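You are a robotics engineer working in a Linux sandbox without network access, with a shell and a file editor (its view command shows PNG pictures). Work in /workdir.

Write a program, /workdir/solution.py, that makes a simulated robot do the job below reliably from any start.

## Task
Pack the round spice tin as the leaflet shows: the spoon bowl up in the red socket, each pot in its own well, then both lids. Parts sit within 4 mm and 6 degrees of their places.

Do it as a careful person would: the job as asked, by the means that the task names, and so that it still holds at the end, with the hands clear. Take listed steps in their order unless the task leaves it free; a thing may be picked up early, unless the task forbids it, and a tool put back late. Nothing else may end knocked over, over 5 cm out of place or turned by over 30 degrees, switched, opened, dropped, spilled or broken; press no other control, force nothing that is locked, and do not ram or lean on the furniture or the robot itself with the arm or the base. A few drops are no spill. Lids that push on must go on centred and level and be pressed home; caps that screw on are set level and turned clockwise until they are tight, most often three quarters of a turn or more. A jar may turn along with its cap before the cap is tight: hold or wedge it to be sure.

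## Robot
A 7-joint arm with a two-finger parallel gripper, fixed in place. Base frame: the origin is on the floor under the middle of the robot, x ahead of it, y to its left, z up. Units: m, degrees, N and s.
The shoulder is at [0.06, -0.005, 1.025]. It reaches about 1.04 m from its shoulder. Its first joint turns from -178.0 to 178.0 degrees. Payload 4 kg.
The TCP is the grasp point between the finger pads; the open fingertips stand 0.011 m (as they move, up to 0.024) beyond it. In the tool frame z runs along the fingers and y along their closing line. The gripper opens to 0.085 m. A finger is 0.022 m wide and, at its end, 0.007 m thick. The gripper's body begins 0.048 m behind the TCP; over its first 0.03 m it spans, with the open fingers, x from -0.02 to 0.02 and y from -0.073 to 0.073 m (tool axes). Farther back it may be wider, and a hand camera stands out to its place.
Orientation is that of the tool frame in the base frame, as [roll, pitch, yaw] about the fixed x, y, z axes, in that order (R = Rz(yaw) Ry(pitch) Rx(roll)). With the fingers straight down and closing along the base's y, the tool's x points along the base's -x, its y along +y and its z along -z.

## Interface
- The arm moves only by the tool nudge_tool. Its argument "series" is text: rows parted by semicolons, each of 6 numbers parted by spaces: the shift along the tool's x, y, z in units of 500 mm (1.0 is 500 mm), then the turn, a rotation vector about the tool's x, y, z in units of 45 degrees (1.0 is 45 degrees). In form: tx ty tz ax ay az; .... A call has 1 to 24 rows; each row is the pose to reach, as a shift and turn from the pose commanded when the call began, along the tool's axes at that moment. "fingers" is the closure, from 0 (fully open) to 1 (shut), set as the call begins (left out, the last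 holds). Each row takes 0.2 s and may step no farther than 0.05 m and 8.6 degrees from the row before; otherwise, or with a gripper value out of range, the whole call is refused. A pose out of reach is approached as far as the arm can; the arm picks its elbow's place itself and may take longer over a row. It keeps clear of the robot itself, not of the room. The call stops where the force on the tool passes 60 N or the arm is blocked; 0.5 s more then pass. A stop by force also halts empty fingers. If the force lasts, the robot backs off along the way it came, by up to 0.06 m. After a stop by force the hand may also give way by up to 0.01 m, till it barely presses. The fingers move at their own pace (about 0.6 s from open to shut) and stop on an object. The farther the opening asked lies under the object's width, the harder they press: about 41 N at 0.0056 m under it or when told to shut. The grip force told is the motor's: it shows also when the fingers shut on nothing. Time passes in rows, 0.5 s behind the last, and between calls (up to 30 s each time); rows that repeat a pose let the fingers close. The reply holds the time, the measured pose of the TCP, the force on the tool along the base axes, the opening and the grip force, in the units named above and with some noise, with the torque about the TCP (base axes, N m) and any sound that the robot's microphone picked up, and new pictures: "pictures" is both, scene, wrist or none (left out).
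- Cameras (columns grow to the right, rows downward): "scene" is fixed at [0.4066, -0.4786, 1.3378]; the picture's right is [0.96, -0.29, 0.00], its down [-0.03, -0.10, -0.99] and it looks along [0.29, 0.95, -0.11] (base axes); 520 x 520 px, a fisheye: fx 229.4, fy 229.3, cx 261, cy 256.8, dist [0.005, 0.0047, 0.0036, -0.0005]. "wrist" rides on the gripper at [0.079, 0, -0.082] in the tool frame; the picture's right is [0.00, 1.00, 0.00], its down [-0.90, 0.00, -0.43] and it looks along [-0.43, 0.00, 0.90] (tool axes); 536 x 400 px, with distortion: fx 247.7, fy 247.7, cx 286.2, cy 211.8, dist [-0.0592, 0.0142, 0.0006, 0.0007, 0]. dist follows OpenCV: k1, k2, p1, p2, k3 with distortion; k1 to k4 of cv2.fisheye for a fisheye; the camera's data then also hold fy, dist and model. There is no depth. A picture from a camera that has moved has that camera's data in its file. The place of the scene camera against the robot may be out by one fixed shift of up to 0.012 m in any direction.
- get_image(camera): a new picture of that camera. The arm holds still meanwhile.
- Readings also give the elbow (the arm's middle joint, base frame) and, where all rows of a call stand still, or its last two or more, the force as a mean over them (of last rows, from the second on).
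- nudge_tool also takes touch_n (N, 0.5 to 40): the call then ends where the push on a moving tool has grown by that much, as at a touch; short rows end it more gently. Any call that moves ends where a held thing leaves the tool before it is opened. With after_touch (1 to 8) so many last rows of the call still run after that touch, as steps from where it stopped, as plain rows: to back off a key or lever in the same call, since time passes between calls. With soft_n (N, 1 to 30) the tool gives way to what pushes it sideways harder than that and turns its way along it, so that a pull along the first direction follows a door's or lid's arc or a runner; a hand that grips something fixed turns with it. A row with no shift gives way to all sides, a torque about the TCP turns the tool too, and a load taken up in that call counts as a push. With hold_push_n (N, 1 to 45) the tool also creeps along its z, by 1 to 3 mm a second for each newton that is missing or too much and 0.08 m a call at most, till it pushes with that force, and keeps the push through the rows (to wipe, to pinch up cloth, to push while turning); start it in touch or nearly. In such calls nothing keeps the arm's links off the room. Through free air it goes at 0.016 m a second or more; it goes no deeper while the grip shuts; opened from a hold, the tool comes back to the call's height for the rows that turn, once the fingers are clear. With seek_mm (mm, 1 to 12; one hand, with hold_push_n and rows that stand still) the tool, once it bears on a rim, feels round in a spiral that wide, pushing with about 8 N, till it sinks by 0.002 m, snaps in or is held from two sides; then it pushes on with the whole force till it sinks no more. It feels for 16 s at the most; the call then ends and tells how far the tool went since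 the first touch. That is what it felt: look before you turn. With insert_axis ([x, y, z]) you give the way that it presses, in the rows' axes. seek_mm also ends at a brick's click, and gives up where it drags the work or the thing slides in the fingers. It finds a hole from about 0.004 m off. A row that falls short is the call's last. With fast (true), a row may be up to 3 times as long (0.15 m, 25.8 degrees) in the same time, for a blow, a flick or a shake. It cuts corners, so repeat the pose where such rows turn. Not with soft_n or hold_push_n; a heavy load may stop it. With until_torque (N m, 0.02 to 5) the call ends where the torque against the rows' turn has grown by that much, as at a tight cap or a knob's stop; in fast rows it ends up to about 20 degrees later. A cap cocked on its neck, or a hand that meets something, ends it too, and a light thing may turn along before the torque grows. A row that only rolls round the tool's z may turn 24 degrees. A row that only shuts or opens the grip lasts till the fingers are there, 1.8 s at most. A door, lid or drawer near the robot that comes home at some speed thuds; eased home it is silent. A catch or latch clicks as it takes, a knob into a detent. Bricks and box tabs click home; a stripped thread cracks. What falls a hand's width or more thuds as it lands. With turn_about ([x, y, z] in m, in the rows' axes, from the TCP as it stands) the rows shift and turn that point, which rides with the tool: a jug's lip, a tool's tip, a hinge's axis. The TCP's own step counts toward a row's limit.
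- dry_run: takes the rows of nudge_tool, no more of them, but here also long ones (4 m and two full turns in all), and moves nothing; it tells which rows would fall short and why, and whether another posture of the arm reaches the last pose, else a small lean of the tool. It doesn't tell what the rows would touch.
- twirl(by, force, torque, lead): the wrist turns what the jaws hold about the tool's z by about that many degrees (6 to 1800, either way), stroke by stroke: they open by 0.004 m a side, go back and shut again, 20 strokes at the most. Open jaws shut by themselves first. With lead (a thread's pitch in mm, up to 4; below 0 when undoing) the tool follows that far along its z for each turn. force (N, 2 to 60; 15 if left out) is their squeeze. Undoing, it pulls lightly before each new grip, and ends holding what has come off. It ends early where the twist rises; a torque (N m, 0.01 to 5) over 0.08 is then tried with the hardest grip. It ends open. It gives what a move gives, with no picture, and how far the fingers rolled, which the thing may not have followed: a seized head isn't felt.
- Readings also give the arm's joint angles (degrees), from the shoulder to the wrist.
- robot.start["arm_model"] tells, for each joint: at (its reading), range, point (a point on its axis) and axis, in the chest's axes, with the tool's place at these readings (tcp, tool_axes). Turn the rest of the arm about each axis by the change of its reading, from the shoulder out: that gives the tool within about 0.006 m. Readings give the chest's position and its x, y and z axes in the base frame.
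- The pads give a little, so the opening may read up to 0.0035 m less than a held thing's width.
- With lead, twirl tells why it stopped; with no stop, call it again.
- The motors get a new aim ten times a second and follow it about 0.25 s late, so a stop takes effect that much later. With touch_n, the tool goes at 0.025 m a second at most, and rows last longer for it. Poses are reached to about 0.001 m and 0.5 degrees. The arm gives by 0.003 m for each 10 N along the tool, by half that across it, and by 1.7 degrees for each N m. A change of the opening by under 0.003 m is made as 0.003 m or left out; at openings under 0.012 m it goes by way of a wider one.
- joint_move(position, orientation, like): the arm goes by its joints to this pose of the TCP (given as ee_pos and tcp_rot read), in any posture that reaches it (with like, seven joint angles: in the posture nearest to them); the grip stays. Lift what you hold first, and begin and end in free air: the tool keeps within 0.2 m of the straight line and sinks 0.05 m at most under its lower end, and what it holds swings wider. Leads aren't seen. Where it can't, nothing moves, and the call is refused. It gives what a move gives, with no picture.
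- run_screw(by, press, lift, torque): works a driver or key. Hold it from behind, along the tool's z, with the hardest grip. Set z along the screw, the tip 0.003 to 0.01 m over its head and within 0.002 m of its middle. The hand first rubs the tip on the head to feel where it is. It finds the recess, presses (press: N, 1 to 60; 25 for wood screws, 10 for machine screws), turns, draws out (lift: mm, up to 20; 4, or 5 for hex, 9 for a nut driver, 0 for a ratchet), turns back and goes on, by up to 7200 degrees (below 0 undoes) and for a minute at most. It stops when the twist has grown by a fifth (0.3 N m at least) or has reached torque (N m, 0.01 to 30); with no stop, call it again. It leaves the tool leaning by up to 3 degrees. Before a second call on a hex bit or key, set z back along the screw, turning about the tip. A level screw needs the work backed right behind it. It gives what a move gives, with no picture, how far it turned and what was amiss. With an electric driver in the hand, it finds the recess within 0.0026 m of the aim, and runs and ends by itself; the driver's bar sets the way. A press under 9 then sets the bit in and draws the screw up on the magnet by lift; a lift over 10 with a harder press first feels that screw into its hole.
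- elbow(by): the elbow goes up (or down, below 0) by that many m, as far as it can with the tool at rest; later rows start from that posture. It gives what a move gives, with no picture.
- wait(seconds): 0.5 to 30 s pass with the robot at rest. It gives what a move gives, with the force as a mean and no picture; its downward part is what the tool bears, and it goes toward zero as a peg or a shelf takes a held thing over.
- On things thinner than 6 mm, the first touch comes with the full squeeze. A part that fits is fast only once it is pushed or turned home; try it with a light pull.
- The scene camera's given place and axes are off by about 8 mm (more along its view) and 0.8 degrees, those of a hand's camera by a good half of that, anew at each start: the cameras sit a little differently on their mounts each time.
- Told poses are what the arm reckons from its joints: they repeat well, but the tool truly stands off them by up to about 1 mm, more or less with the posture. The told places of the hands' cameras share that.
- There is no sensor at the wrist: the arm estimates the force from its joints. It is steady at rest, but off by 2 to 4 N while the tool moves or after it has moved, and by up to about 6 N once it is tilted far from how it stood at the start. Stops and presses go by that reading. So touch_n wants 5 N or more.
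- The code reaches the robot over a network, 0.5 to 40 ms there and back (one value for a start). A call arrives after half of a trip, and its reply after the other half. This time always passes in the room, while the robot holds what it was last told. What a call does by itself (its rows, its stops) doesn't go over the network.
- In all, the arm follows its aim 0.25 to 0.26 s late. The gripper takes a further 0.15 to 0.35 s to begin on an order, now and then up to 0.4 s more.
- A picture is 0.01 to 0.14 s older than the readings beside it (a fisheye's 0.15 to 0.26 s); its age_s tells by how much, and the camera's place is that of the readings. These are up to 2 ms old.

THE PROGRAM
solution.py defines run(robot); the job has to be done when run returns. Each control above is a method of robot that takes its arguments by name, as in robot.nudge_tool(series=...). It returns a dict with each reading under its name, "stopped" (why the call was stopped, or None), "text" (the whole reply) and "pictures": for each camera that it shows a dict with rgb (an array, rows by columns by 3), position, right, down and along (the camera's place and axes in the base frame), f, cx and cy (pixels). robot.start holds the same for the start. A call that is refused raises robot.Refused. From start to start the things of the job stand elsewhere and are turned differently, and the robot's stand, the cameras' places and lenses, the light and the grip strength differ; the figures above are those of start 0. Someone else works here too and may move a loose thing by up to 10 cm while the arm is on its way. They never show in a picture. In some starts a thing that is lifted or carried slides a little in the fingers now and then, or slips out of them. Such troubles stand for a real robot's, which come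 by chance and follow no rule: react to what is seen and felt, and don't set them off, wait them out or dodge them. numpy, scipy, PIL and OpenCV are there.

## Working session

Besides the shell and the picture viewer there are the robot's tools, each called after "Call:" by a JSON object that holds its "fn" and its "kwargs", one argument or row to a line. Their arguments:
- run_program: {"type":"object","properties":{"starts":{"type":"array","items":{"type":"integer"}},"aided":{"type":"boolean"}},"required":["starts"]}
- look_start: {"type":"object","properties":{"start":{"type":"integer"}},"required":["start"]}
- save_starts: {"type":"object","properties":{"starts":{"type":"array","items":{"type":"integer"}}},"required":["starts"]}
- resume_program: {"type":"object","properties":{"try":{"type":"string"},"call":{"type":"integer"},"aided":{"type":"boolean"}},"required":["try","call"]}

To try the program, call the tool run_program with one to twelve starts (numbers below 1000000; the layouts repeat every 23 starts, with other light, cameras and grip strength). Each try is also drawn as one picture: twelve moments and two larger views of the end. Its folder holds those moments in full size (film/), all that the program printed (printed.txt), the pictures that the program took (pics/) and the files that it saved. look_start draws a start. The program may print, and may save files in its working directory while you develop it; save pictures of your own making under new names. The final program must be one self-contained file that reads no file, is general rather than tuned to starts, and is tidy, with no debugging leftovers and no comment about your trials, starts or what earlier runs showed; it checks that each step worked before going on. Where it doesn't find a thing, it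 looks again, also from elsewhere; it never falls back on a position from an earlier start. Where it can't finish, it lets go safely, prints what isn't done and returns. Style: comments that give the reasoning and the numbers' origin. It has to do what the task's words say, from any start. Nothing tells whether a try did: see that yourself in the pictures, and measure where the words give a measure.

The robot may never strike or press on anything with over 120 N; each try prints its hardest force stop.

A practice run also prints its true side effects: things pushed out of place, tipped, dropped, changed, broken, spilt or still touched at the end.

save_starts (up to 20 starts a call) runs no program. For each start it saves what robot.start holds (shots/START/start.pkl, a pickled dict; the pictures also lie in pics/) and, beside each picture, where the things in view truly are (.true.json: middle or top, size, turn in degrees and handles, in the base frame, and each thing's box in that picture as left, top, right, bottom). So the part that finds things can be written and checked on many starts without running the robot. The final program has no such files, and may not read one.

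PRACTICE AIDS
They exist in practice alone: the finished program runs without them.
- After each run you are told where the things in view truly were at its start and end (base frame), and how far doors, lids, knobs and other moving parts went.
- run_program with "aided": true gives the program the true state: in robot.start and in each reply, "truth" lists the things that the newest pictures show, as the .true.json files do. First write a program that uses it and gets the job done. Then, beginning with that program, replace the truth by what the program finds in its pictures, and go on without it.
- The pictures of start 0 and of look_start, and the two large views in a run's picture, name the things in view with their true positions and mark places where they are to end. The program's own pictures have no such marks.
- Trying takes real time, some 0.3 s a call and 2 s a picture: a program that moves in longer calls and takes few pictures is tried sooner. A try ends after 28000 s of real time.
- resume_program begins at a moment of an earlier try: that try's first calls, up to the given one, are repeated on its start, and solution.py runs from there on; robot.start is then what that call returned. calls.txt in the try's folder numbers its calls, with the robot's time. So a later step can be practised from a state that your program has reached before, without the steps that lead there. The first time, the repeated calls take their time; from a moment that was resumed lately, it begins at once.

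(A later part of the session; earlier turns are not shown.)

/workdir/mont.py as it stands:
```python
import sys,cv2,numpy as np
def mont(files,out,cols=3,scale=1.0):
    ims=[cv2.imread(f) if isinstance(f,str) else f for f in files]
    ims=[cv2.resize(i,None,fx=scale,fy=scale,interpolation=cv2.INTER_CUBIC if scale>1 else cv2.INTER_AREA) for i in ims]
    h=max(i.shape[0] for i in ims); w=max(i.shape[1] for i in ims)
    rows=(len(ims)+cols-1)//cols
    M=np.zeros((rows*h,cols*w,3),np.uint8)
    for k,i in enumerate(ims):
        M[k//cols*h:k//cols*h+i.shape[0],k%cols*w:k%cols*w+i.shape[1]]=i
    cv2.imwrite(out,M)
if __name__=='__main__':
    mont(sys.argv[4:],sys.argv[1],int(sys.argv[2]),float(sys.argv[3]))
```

```bash
cd /workdir; python3 mont.py v/a.png 3 1 $(for i in 12 13 14 15 16 17 18 19 20 21 22 23; do echo shots/$i/pics/000_wrist.png; done)
python3 - <<'E'
import json,pickle
for i in range(26):
    d=pickle.load(open(f'shots/{i}/start.pkl','rb'))
    T={}
    for c in ('scene','wrist'):
        for t in json.load(open(f'shots/{i}/pics/000_{c}.true.json'))['things']: T[t['name']]=t
    w=d['pictures']['wrist']
    import numpy as np
    from scipy.spatial.transform import Rotation as R
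    Rt=R.from_euler('xyz',d['tcp_rot'],degrees=True).as_matrix()
    print(i,d['ee_pos'],w['f'],w['cx'],w['cy'],(Rt.T@(w['position']-d['ee_pos'])).round(4),(Rt.T@w['along']).round(3))
    print('   ',' '.join(f"{n.split()[0] if 'lid' in n or 'pot' in n else n.split()[-1]}({t['centre'][0]:.3f},{t['centre'][1]:.3f}{'' if t['yaw']==-90 else ','+str(int(t['yaw']))}{'' if t['foot_top_z'][0] in (0.789,0.793) or n in ('long blue board','spice leaflet') else ',z'+str(t['foot_top_z'][0])})" for n,t in T.items()))
E
```

```text
0 [0.4138, 0.1996, 1.0838] 247.7 286.2 211.8 [ 0.0789  0.0003 -0.0815] [-0.429  0.001  0.903]
    tin(0.568,0.124) white(0.642,0.279) yellow(0.518,-0.028) red(0.470,0.366,100) green(0.494,0.279) brown(0.638,0.356) black(0.568,0.274) orange(0.568,0.351) spoon(0.618,-0.029) clear(0.568,0.504) steel(0.564,-0.218,-119) board(0.568,0.144) rest(0.618,-0.028) leaflet(0.780,0.340)
1 [0.3968, -0.2323, 1.1119] 247.7 286.2 211.8 [ 0.0768  0.0001 -0.0825] [-0.43  -0.001  0.902]
    tin(0.624,0.078,-94) white(0.742,0.229) yellow(0.632,-0.120,96) red(0.598,0.306) green(0.594,0.229) brown(0.738,0.306) black(0.668,0.224) orange(0.668,0.301) spoon(0.718,-0.079) clear(0.668,0.454) steel(0.668,-0.321,74)
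2 [0.3455, 0.1489, 1.1414] 247.7 286.2 211.8 [ 0.0767  0.     -0.0825] [-0.431  0.001  0.902]
    tin(0.530,0.195,86) white(0.642,0.329) yellow(0.518,0.022) red(0.498,0.406) green(0.494,0.329) brown(0.638,0.406) black(0.568,0.324) orange(0.568,0.401) spoon(0.618,0.021) clear(0.568,0.554) steel(0.525,-0.150,-157) board(0.568,0.194)
3 [0.3738, 0.0458, 1.1356] 247.7 286.2 211.8 [ 0.0766 -0.0001 -0.0824] [-0.43  -0.002  0.903]
    tin(0.573,0.175,3) white(0.692,0.329) yellow(0.528,0.020,-95) red(0.548,0.406) green(0.544,0.329) brown(0.688,0.406) black(0.618,0.324) orange(0.618,0.401) spoon(0.668,0.021) clear(0.618,0.554) steel(0.603,-0.206,106) rest(0.668,0.022)
4 [0.4404, -0.1316, 1.0942] 247.7 286.2 211.8 [ 0.0764  0.0002 -0.0825] [-0.43   0.     0.903]
    tin(0.668,0.024) white(0.742,0.179) yellow(0.568,-0.119,16) red(0.598,0.256) green(0.594,0.179) brown(0.738,0.256) black(0.668,0.174) orange(0.668,0.251) spoon(0.718,-0.129) clear(0.668,0.404) steel(0.644,-0.339,-71) rest(0.718,-0.128) board(0.668,0.044)
5 [0.3857, -0.2596, 1.1148] 247.7 286.2 211.8 [ 0.0767 -0.0002 -0.0825] [-0.429 -0.     0.903]
    tin(0.618,0.124) white(0.692,0.279) yellow(0.538,-0.057,-95) red(0.548,0.356) green(0.519,0.284,-88) brown(0.688,0.356) black(0.618,0.274) orange(0.618,0.351) clear(0.618,0.504) steel(0.599,-0.226,-11)
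6 [0.4519, 0.302, 1.0512] 247.7 286.2 211.8 [ 0.0772 -0.0001 -0.0823] [-0.431 -0.001  0.903]
    tin(0.668,0.024) white(0.742,0.179) yellow(0.769,-0.159,-84) red(0.598,0.256) green(0.594,0.179) brown(0.738,0.256) black(0.668,0.174) orange(0.668,0.251) spoon(0.718,-0.129) clear(0.668,0.404) steel(0.670,-0.341,-10) board(0.668,0.044)
7 [0.3977, -0.2307, 1.1408] 247.7 286.2 211.8 [ 0.0769  0.0001 -0.0826] [-0.43   0.001  0.903]
    tin(0.668,0.124) white(0.742,0.279) yellow(0.568,-0.063,-139) red(0.598,0.356) green(0.594,0.279) brown(0.738,0.356) black(0.668,0.274) orange(0.668,0.351) spoon(0.718,-0.029) clear(0.668,0.504) steel(0.642,-0.231,-22)
8 [0.2096, 0.3125, 1.1193] 247.7 286.2 211.8 [ 0.0768 -0.0001 -0.0826] [-0.43   0.     0.903]
    tin(0.618,0.174) white(0.692,0.329) yellow(0.770,0.082,97,z0.78) red(0.548,0.406) green(0.544,0.329) brown(0.688,0.406) black(0.618,0.324) orange(0.618,0.401) clear(0.594,0.601,-7) steel(0.645,-0.176,-2)
9 [0.3702, 0.2309, 1.101] 247.7 286.2 211.8 [ 0.0768 -0.0001 -0.0824] [-0.43   0.002  0.903]
    tin(0.568,0.174) white(0.642,0.329) yellow(0.518,0.022) red(0.474,0.432,-170) green(0.471,0.324,-81) brown(0.638,0.406) black(0.724,0.069,-159,z0.78) orange(0.568,0.401) clear(0.568,0.554) steel(0.552,-0.219,-92) board(0.568,0.194) rest(0.618,0.022)
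10 [0.4595, 0.0168, 1.0968] 247.7 286.2 211.8 [ 0.0767  0.0004 -0.0827] [-0.431 -0.001  0.902]
    tin(0.568,0.024) white(0.642,0.179) yellow(0.480,-0.146,-106) red(0.498,0.256) green(0.494,0.179) brown(0.638,0.256) black(0.568,0.174) orange(0.568,0.251) spoon(0.618,-0.129) clear(0.540,0.446,104) steel(0.586,-0.326,7) board(0.568,0.044) rest(0.618,-0.128) leaflet(0.780,0.240)
11 [0.4591, 0.0216, 1.0546] 247.7 286.2 211.8 [ 0.0768  0.0002 -0.0825] [-0.429  0.001  0.903]
    tin(0.668,0.124) white(0.742,0.279) yellow(0.587,-0.005,111) red(0.598,0.356) green(0.594,0.279) brown(0.738,0.356) black(0.668,0.274) orange(0.668,0.351) spoon(0.718,-0.029) clear(0.623,0.541,-52) steel(0.663,-0.274,-148) board(0.668,0.144) rest(0.718,-0.028)
12 [0.3478, 0.1437, 1.1335] 247.7 286.2 211.8 [ 0.0768 -0.     -0.0828] [-0.431  0.002  0.902]
    tin(0.668,0.074) white(0.742,0.229) yellow(0.618,-0.078) red(0.598,0.306) green(0.569,0.221,49) brown(0.738,0.306) black(0.668,0.224) orange(0.668,0.301) clear(0.619,0.495,163) steel(0.657,-0.288,-43)
13 [0.4144, -0.1988, 1.1235] 247.7 286.2 211.8 [ 0.0768  0.0003 -0.0828] [-0.43  -0.002  0.903]
    tin(0.568,0.224) white(0.642,0.379) yellow(0.673,0.087,7) red(0.471,0.454,60) green(0.470,0.365,-176) brown(0.638,0.456) black(0.568,0.374) orange(0.568,0.451) spoon(0.618,0.071) clear(0.568,0.604) steel(0.529,-0.095,129)
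14 [0.3996, 0.2074, 1.1317] 247.7 286.2 211.8 [ 0.0766 -0.0003 -0.0813] [-0.431 -0.     0.902]
    tin(0.618,0.124) white(0.692,0.279) yellow(0.659,-0.088,-5) red(0.548,0.356) green(0.511,0.283,85) brown(0.688,0.356) black(0.618,0.274) orange(0.618,0.351) clear(0.572,0.554,33) steel(0.613,-0.283,61) board(0.618,0.144)
15 [0.4587, -0.038, 1.0478] 247.7 286.2 211.8 [ 0.0768  0.0001 -0.0824] [-0.43   0.     0.903]
    tin(0.618,0.074) white(0.692,0.229) yellow(0.568,-0.078) red(0.535,0.347,-174) green(0.544,0.229) brown(0.688,0.306) black(0.618,0.224) orange(0.618,0.301) spoon(0.668,-0.079) clear(0.589,0.493,-97) steel(0.618,-0.251) rest(0.668,-0.078) board(0.618,0.094)
16 [0.211, 0.3118, 1.1504] 247.7 286.2 211.8 [ 0.0769 -0.0002 -0.0825] [-0.431  0.002  0.902]
    tin(0.568,0.224) white(0.716,0.175,-38,z0.78) yellow(0.709,0.051,77,z0.779) red(0.498,0.456) green(0.467,0.377,-103) brown(0.625,0.414,78) black(0.568,0.374) orange(0.568,0.451) spoon(0.618,0.071) clear(0.568,0.604) steel(0.557,-0.153,112)
17 [0.4491, 0.1001, 1.1008] 247.7 286.2 211.8 [ 0.0769 -0.0002 -0.0826] [-0.43   0.001  0.903]
    tin(0.618,0.024) white(0.692,0.179) yellow(0.521,-0.133,140) red(0.548,0.256) green(0.544,0.179) brown(0.688,0.256) black(0.618,0.174) orange(0.618,0.251) spoon(0.668,-0.129) clear(0.606,0.432,-177) steel(0.591,-0.299,178) board(0.618,0.044) rest(0.668,-0.128)
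18 [0.4744, 0.0512, 1.0907] 247.7 286.2 211.8 [ 0.0767  0.0001 -0.0822] [-0.431 -0.001  0.902]
    tin(0.618,0.024) white(0.692,0.179) yellow(0.780,-0.016,160,z0.78) red(0.510,0.202,-93) green(0.560,-0.102,-175) brown(0.688,0.256) black(0.618,0.174) orange(0.618,0.251) clear(0.575,0.459,127) steel(0.643,-0.352,4) board(0.618,0.044) rest(0.668,-0.128)
19 [0.4589, 0.0063, 1.0507] 247.7 286.2 211.8 [ 0.077   0.0002 -0.0824] [-0.43  -0.     0.903]
    tin(0.618,0.224) white(0.692,0.379) yellow(0.563,0.044,11) red(0.548,0.456) green(0.544,0.379) brown(0.688,0.456) black(0.618,0.374) orange(0.618,0.451) spoon(0.668,0.071) clear(0.583,0.630,-161) steel(0.576,-0.103,-179) rest(0.668,0.072) board(0.618,0.244)
20 [0.4618, 0.048, 1.1188] 247.7 286.2 211.8 [ 0.0773  0.0002 -0.0822] [-0.429  0.001  0.903]
    tin(0.618,0.024) white(0.692,0.179) yellow(0.521,-0.139,1) red(0.548,0.256) green(0.544,0.179) brown(0.688,0.256) black(0.618,0.174) orange(0.618,0.251) clear(0.618,0.404) steel(0.574,-0.313,67) board(0.618,0.044) rest(0.668,-0.128)
21 [0.3766, 0.007, 1.1269] 247.7 286.2 211.8 [ 0.0768 -0.0001 -0.0824] [-0.43  -0.001  0.903]
    tin(0.668,0.124) white(0.742,0.279) yellow(0.587,-0.027,-39) red(0.598,0.356) green(0.594,0.279) brown(0.738,0.356) black(0.668,0.274) orange(0.668,0.351) spoon(0.718,-0.029) clear(0.668,0.504) steel(0.660,-0.237,-120)
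22 [0.4551, -0.0682, 1.0685] 247.7 286.2 211.8 [ 0.0772 -0.0004 -0.0826] [-0.43  -0.     0.903]
    tin(0.644,0.189,1) white(0.823,0.069,164,z0.78) yellow(0.618,0.022) red(0.598,0.406) green(0.594,0.329) brown(0.738,0.406) black(0.668,0.324) orange(0.668,0.401) spoon(0.718,0.021) clear(0.668,0.554) steel(0.689,-0.118,-173) rest(0.718,0.022) board(0.668,0.194)
23 [0.4417, 0.0585, 1.1159] 247.7 286.2 211.8 [ 0.0769  0.0001 -0.0826] [-0.432 -0.     0.902]
    tin(0.568,0.124) white(0.642,0.279) yellow(0.518,-0.028) red(0.470,0.366,100) green(0.494,0.279) brown(0.638,0.356) black(0.568,0.274) orange(0.568,0.351) spoon(0.618,-0.029) clear(0.568,0.504) steel(0.564,-0.218,-119) board(0.568,0.144) rest(0.618,-0.028)
24 [0.4579, -0.1925, 1.0508] 247.7 286.2 211.8 [ 0.077   0.0001 -0.0825] [-0.431 -0.     0.902]
    tin(0.624,0.078,-94) white(0.742,0.229) yellow(0.632,-0.120,96) red(0.598,0.306) green(0.594,0.229) brown(0.738,0.306) black(0.668,0.224) orange(0.668,0.301) spoon(0.718,-0.079) clear(0.668,0.454) steel(0.668,-0.321,74) rest(0.718,-0.078) board(0.668,0.094)
25 [0.3208, 0.3237, 1.0673] 247.7 286.2 211.8 [ 0.0771 -0.     -0.0824] [-0.431  0.     0.902]
    tin(0.530,0.195,86) white(0.642,0.329) yellow(0.518,0.022) red(0.498,0.406) green(0.494,0.329) brown(0.638,0.406) black(0.568,0.324) orange(0.568,0.401) clear(0.568,0.554) steel(0.525,-0.150,-157) board(0.568,0.194)
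```

View /workdir/v/a.png

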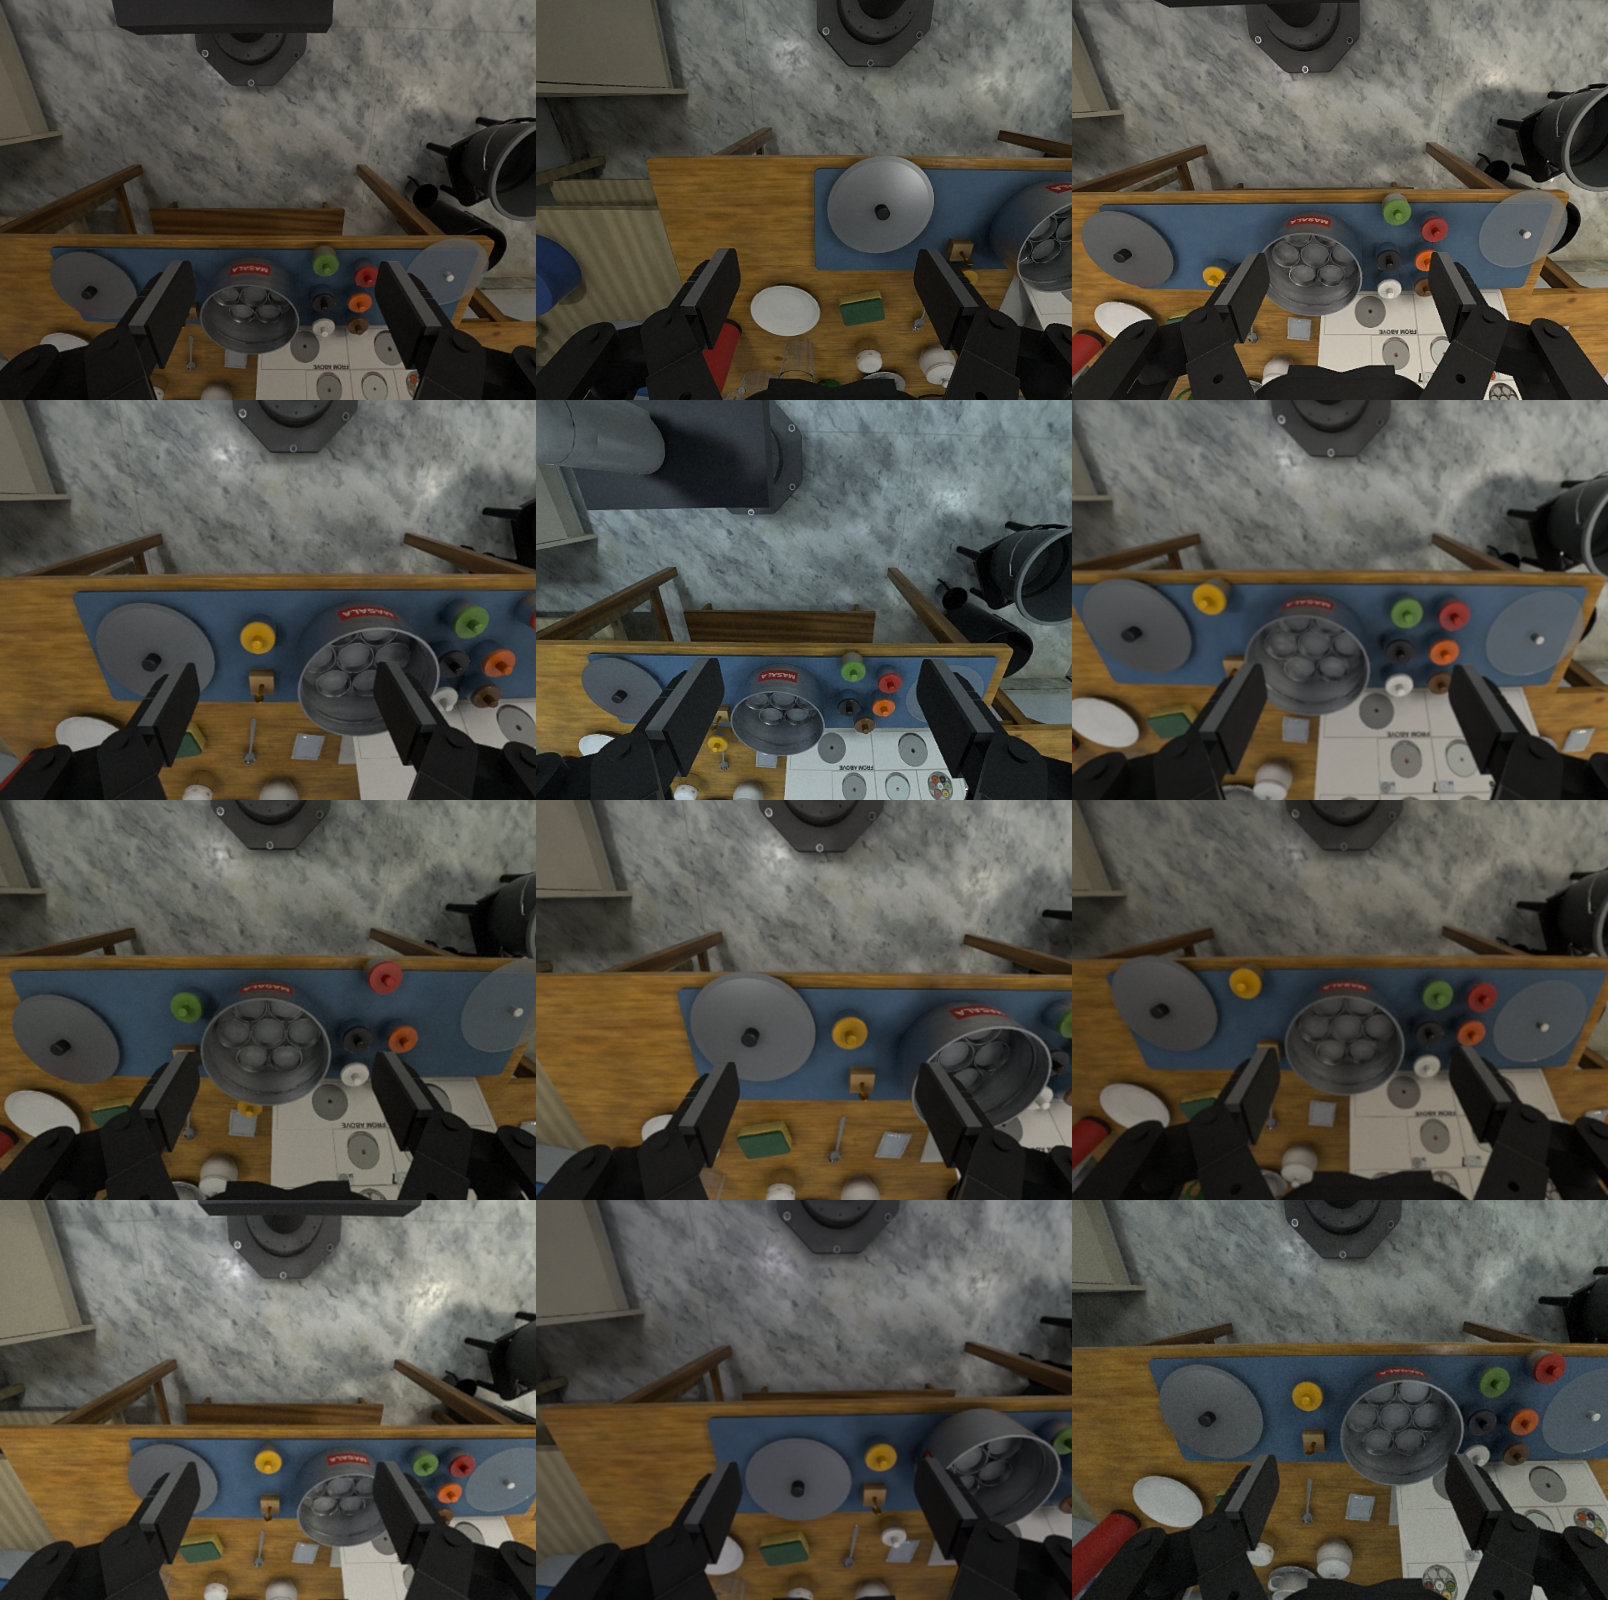

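View /workdir/runs/003_start2/pics/000_wrist.png

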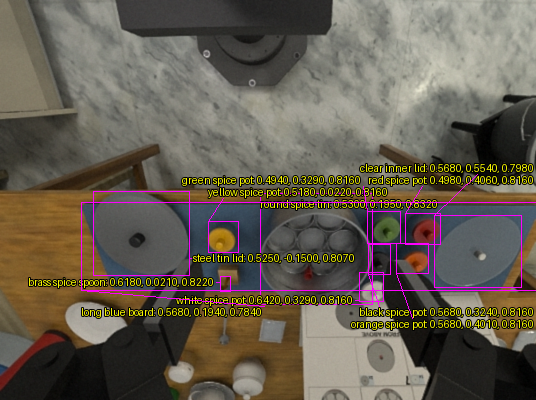

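```bash
cd /workdir; cat > base.py <<'E'
import numpy as np, cv2, pickle
from scipy.spatial.transform import Rotation as Rot
def rot(yaw=0.,tilt=0.):
    """fingers down, camera on robot's side; yaw about vertical; tilt swings fingers away from the camera side"""
    return Rot.from_euler('z',yaw,degrees=True).as_matrix()@Rot.from_euler('y',-tilt,degrees=True).as_matrix()@np.diag([-1.,1,-1])
class Arm:
    def __init__(s,robot):
        s.r=robot; s.last=robot.start; s.sync(); s.log=[]
    def sync(s):
        s.p=np.array(s.last['ee_pos']); s.R=Rot.from_euler('xyz',s.last['tcp_rot'],degrees=True).as_matrix()
    def go(s,p,R=None,step=0.045,hold=1,**kw):
        p=np.array(p,float); R=s.R if R is None else R
        while True:
            d=s.R.T@(p-s.p); w=Rot.from_matrix(s.R.T@R).as_rotvec(degrees=True)
            n=max(1,int(np.ceil(np.linalg.norm(d)/step)),int(np.ceil(np.linalg.norm(w)/8.3)))
            m=min(n,24-hold)
            rows=[np.r_[d*k/n/0.5,w*k/n/45] for k in range(1,m+1)]
            rows+=[rows[-1]]*hold
            k2=dict(kw)
            if m<n: k2.pop('pictures',None)
            s.last=s.r.nudge_tool(series=';'.join(' '.join('%.5f'%v for v in r) for r in rows),**k2)
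            if s.last['stopped']: s.sync(); print('stopped',s.last['stopped']); return s.last
            s.p=s.p+s.R@d*m/n; s.R=s.R@Rot.from_rotvec(w*m/n,degrees=True).as_matrix()
            if m==n: return s.last
    def shot(s,name,cam='wrist'):
        r=s.r.get_image(camera=cam)
        s.log.append((name,r))
        print(name,r['ee_pos'],r['tcp_rot'],r['finger_gap'],r['joint angles'],'cmd',s.p.round(4))
        pickle.dump(s.log,open('log.pkl','wb'))
        return r
E
cat base.py > solution.py; cat >> solution.py <<'E'
def run(robot):
    a=Arm(robot)
    T={t['name']:np.array(t['centre']) for t in robot.start['truth']} if isinstance(robot.start['truth'],list) else print(robot.start['truth'])
    tin=T['round spice tin']; rest=T['spoon rest']; L=T['spice leaflet']
    def look(name,target,dist,yaw,tilt,off=12):
        R=rot(yaw,tilt)
        an=np.radians(25.4-off)
        v=R@np.array([-np.sin(an),0,np.cos(an)])
        cam=target-dist*v
        a.go(cam-R@np.array([0.079,0,-0.082]),R); return a.shot(name)
    look('leaf',L,0.30,0,40)
    print(a.last['text'])
    look('leaf1',L+[0.04,0.11,0.05],0.2,0,40)
    look('leaf2',L+[0.04,-0.11,0.05],0.2,0,40)
    look('leaf3',L+[-0.0,0.0,-0.0],0.2,0,40)
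    a.go([0.55,0.2,1.1],rot())
    look('tin',tin+[0,0,-0.03],0.27,0,-13)
    look('tin2',tin+[0,0,-0.03],0.22,0,-13)
    look('tin3',tin+[0,0,-0.03],0.25,180-90,0)
    a.go([0.55,0.0,1.05],rot())
    look('spoon',rest+[0,0,0.02],0.17,0,0)
    look('spoon2',rest+[0,0,0.02],0.19,0,30)
    look('spoon3',rest+[0,0,0.02],0.19,90,30)
    a.go([0.55,0.0,1.05],rot())
    look('steel',T['steel tin lid'],0.2,0,30)
    a.go([0.5,0.0,1.05],rot())
    a.go([0.5,0.4,1.05],rot())
    look('clear',T['clear inner lid'],0.2,0,25)
    look('pots',T['red spice pot'],0.18,0,30)
E
```

```text
(no output)
```

Call:
{"fn": "run_program", "kwargs": {
  "starts": [0],
  "aided": true
}}

```text
start 0: the program crashed; ended at 2 s after 2 calls; force stops 0; side effects: none; picture: runs/004_start0/film.png
truly, at the start (base frame, m): round spice tin middle [0.568, 0.124, 0.832], turned -90.0 degrees; white spice pot middle [0.642, 0.279, 0.816], turned -90.0 degrees; yellow spice pot middle [0.518, -0.028, 0.816], turned -90.0 degrees; red spice pot middle [0.47, 0.366, 0.816], turned 100.0 degrees; green spice pot middle [0.494, 0.279, 0.816], turned -90.0 degrees; brown spice pot middle [0.638, 0.356, 0.816], turned -90.0 degrees; black spice pot middle [0.568, 0.274, 0.816], turned -90.0 degrees; orange spice pot middle [0.568, 0.351, 0.816], turned -90.0 degrees; brass spice spoon middle [0.618, -0.029, 0.822], turned -90.0 degrees; clear inner lid middle [0.568, 0.504, 0.798], turned -90.0 degrees; steel tin lid middle [0.564, -0.218, 0.807], turned -119.0 degrees; long blue board middle [0.568, 0.144, 0.784], turned -90.0 degrees; spoon rest middle [0.618, -0.028, 0.8], turned -90.0 degrees; spice leaflet middle [0.78, 0.34, 0.913], turned -90.0 degrees
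truly, at the end (base frame, m): round spice tin middle [0.568, 0.124, 0.832], turned -90.0 degrees; white spice pot middle [0.642, 0.279, 0.816], turned -90.0 degrees; yellow spice pot middle [0.518, -0.028, 0.816], turned -90.0 degrees; red spice pot middle [0.47, 0.366, 0.816], turned 100.0 degrees; green spice pot middle [0.494, 0.279, 0.816], turned -90.0 degrees; brown spice pot middle [0.638, 0.356, 0.816], turned -90.0 degrees; orange spice pot middle [0.568, 0.351, 0.816], turned -90.0 degrees; clear inner lid middle [0.568, 0.504, 0.798], turned -90.0 degrees; steel tin lid middle [0.564, -0.218, 0.807], turned -119.0 degrees; spice leaflet middle [0.78, 0.34, 0.913], turned -90.0 degrees; long blue board middle [0.568, 0.144, 0.784], turned -90.0 degrees; kettle lid middle [1.01, 0.305, 0.988], turned to -0.0 degrees (shut 0.0, open 82.0); electric kettle middle [0.994, 0.282, 0.891], turned -125.0 degrees; foil sachet middle [0.809, 0.06, 0.784], turned -99.0 degrees
truly, parts that move: kettle lid turns from 0 (shut) to 82 (open) degrees: -0 at the start, -0 to -0 on the way, -0 at the end
Traceback (most recent call last):
  File "solution.py", line 41, in run
    look('leaf',L,0.30,0,40)
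    ~~~~^^^^^^^^^^^^^^^^^^^^
  File "solution.py", line 40, in look
    a.go(cam-R@np.array([0.079,0,-0.082]),R); return a.shot(name)
                                                     ~~~~~~^^^^^^
  File "solution.py", line 28, in shot
    print(name,r['ee_pos'],r['tcp_rot'],r['finger_gap'],r['joint angles'],'cmd',s.p.round(4))
               ~^^^^^^^^^^
KeyError: 'ee_pos'
```

```bash
cd /workdir; python3 - <<'E'
for f in ('base.py','solution.py'):
    s=open(f).read()
    s=s.replace("r=s.r.get_image(camera=cam)\n","g=s.r.get_image(camera=cam); r=dict(s.last); r['pictures']=g['pictures']; r['gtext']=g['text']\n")
    open(f,'w').write(s)
E
ls runs/004_start0; cat runs/004_start0/calls.txt
```

```text
calls.txt
film
film.png
pics
printed.txt
solution.py
1 2.3 s nudge_tool
2 2.3 s get_image
```

Call:
{"fn": "run_program", "kwargs": {
  "starts": [0],
  "aided": true
}}

```text
start 0: the program ran to its end; ended at 39 s after 31 calls; force stops 0; side effects: none; picture: runs/005_start0/film.png
truly, at the start (base frame, m): round spice tin middle [0.568, 0.124, 0.832], turned -90.0 degrees; white spice pot middle [0.642, 0.279, 0.816], turned -90.0 degrees; yellow spice pot middle [0.518, -0.028, 0.816], turned -90.0 degrees; red spice pot middle [0.47, 0.366, 0.816], turned 100.0 degrees; green spice pot middle [0.494, 0.279, 0.816], turned -90.0 degrees; brown spice pot middle [0.638, 0.356, 0.816], turned -90.0 degrees; black spice pot middle [0.568, 0.274, 0.816], turned -90.0 degrees; orange spice pot middle [0.568, 0.351, 0.816], turned -90.0 degrees; brass spice spoon middle [0.618, -0.029, 0.822], turned -90.0 degrees; clear inner lid middle [0.568, 0.504, 0.798], turned -90.0 degrees; steel tin lid middle [0.564, -0.218, 0.807], turned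 -119.0 degrees; long blue board middle [0.568, 0.144, 0.784], turned -90.0 degrees; spoon rest middle [0.618, -0.028, 0.8], turned -90.0 degrees; spice leaflet middle [0.78, 0.34, 0.913], turned -90.0 degrees
truly, at the end (base frame, m): round spice tin middle [0.568, 0.124, 0.832], turned -90.0 degrees; white spice pot middle [0.64, 0.249, 0.816], turned -90.0 degrees; yellow spice pot middle [0.518, -0.028, 0.816], turned -90.0 degrees; red spice pot middle [0.47, 0.366, 0.816], turned 100.0 degrees; green spice pot middle [0.494, 0.279, 0.816], turned -90.0 degrees; brown spice pot middle [0.638, 0.356, 0.816], turned -90.0 degrees; black spice pot middle [0.568, 0.274, 0.816], turned -90.0 degrees; orange spice pot middle [0.568, 0.351, 0.816], turned -90.0 degrees; clear inner lid middle [0.568, 0.504, 0.798], turned -90.0 degrees; steel tin lid middle [0.564, -0.218, 0.807], turned -119.0 degrees; long blue board middle [0.568, 0.144, 0.784], turned -90.0 degrees; spice leaflet middle [0.804, 0.339, 0.913], turned -91.0 degrees; spoon rest middle [0.618, -0.028, 0.8], turned -90.0 degrees; foil sachet middle [0.809, 0.06, 0.784], turned -99.0 degrees; tear strip middle [0.849, 0.053, 0.784], turned -99.0 degrees; electric kettle middle [0.994, 0.282, 0.891], turned -125.0 degrees
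truly, parts that move: kettle lid turns from 0 (shut) to 82 (open) degrees: -0 at the start, -0 to -0 on the way, -0 at the end
leaf [0.652, 0.3403, 1.08] [-179.7, 39.9, -179.7] 0.0851 [25.5, 33.4, -27.6, 71.5, 52.0, 57.7, 113.6] cmd [0.6524 0.34   1.0798]
time_s: 2.1
ee_pos: [0.652, 0.3403, 1.08]
tcp_rot: [-179.7, 39.9, -179.7]
force: [-2.6, 0.8, -1.9]
ft_torque: [-0.1, -0.54, 0.0]
finger_gap: 0.0851
finger_force: 0.1
joint angles: [25.5, 33.4, -27.6, 71.5, 52.0, 57.7, 113.6]
elbow: [0.2688, 0.093, 1.3778]
joints allow a turn about the tool's z of: [350.0, -70.0]
chest position: [0.0001, -0.0, 1.0248]
chest axes: [[1.0, 0.0, 0.0], [0.0, 1.0, 0.0], [0.0, 0.0, 1.0]]
leaf1 [0.7713, 0.4488, 1.0692] [179.7, 40.3, -180.0] 0.0851 [41.0, 67.6, -25.7, 1.1, 51.1, 79.9, 141.2] cmd [0.7727 0.45   1.0702]
leaf2 [0.7723, 0.23, 1.0703] [179.8, 40.2, 179.9] 0.0851 [10.1, 39.9, -29.2, 62.6, 47.4, 51.0, 131.8] cmd [0.7727 0.23   1.0702]
leaf3 [0.7322, 0.3404, 1.0202] [-179.9, 40.0, -179.8] 0.0851 [24.5, 43.9, -23.9, 62.8, 52.8, 52.3, 117.5] cmd [0.7327 0.34   1.0202]
tin [0.6254, 0.1239, 0.975] [-180.0, -12.8, -180.0] 0.0851 [1.1, 55.6, -35.2, 38.3, 23.5, 103.4, 157.3] cmd [0.6246 0.124  0.9743]
tin2 [0.6251, 0.124, 0.924] [-180.0, -12.9, -180.0] 0.0851 [-0.8, 57.3, -36.7, 45.5, 25.0, 95.8, 155.4] cmd [0.625  0.124  0.9243]
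tin3 [0.5907, 0.1371, 0.9466] [177.6, -5.0, -127.0] 0.0851 [-10.7, 76.6, -108.9, 63.8, 82.7, 117.4, 175.3] cmd [0.568  0.1451 0.9632]
spoon [0.5523, -0.0575, 0.8985] [-174.8, -2.5, 142.9] 0.0851 [-38.9, 58.9, -75.0, 82.1, 55.8, 87.2, 106.6] cmd [ 0.6576 -0.028   0.9034]
spoon2 [0.5061, -0.0199, 0.9246] [-174.4, 27.2, 145.4] 0.0851 [-34.1, 40.7, -73.5, 114.9, 73.5, 72.2, 71.6] cmd [ 0.5969 -0.028   0.9265]
spoon3 [0.5088, -0.049, 0.9254] [177.3, 24.7, -129.3] 0.0851 [-46.6, 100.3, -141.7, 105.5, 86.0, 117.5, 175.2] cmd [ 0.618  -0.0491  0.9265]
steel [0.3408, -0.1311, 0.9389] [-174.1, 27.2, 144.8] 0.0851 [-77.8, 42.5, -109.9, 139.7, 71.4, 76.5, 74.1] cmd [ 0.536  -0.218   0.9208]
clear [0.7169, 0.3316, 0.8772] [-174.0, 22.0, 144.5] 0.0855 [34.4, 78.1, -47.0, 6.2, 69.1, 97.1, 107.3] cmd [0.55   0.504  0.9138]
pots [0.5587, 0.2804, 0.8953] [-173.9, 27.1, 144.9] 0.0851 [18.3, 55.1, -53.7, 76.0, 67.6, 86.6, 64.4] cmd [0.4557 0.366  0.9153]
```

```bash
cd /workdir; ls runs/005_start0/ runs/005_start0/pics; cd runs/005_start0/pics; F=($(ls *wrist.png)); python3 /workdir/mont.py /workdir/v/a.png 2 1.8 ${F[@]:0:4};  python3 /workdir/mont.py /workdir/v/b.png 3 1.2 ${F[@]:4:10}
```

```text
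runs/005_start0/:
calls.txt
film
film.png
log.pkl
pics
printed.txt
solution.py

runs/005_start0/pics:
000_scene.json
000_scene.png
000_wrist.json
000_wrist.png
002_wrist.json
002_wrist.png
004_wrist.json
004_wrist.png
007_wrist.json
007_wrist.png
009_wrist.json
009_wrist.png
013_wrist.json
013_wrist.png
015_wrist.json
015_wrist.png
017_wrist.json
017_wrist.png
021_wrist.json
021_wrist.png
023_wrist.json
023_wrist.png
026_wrist.json
026_wrist.png
030_wrist.json
030_wrist.png
035_wrist.json
035_wrist.png
037_wrist.json
037_wrist.png
```

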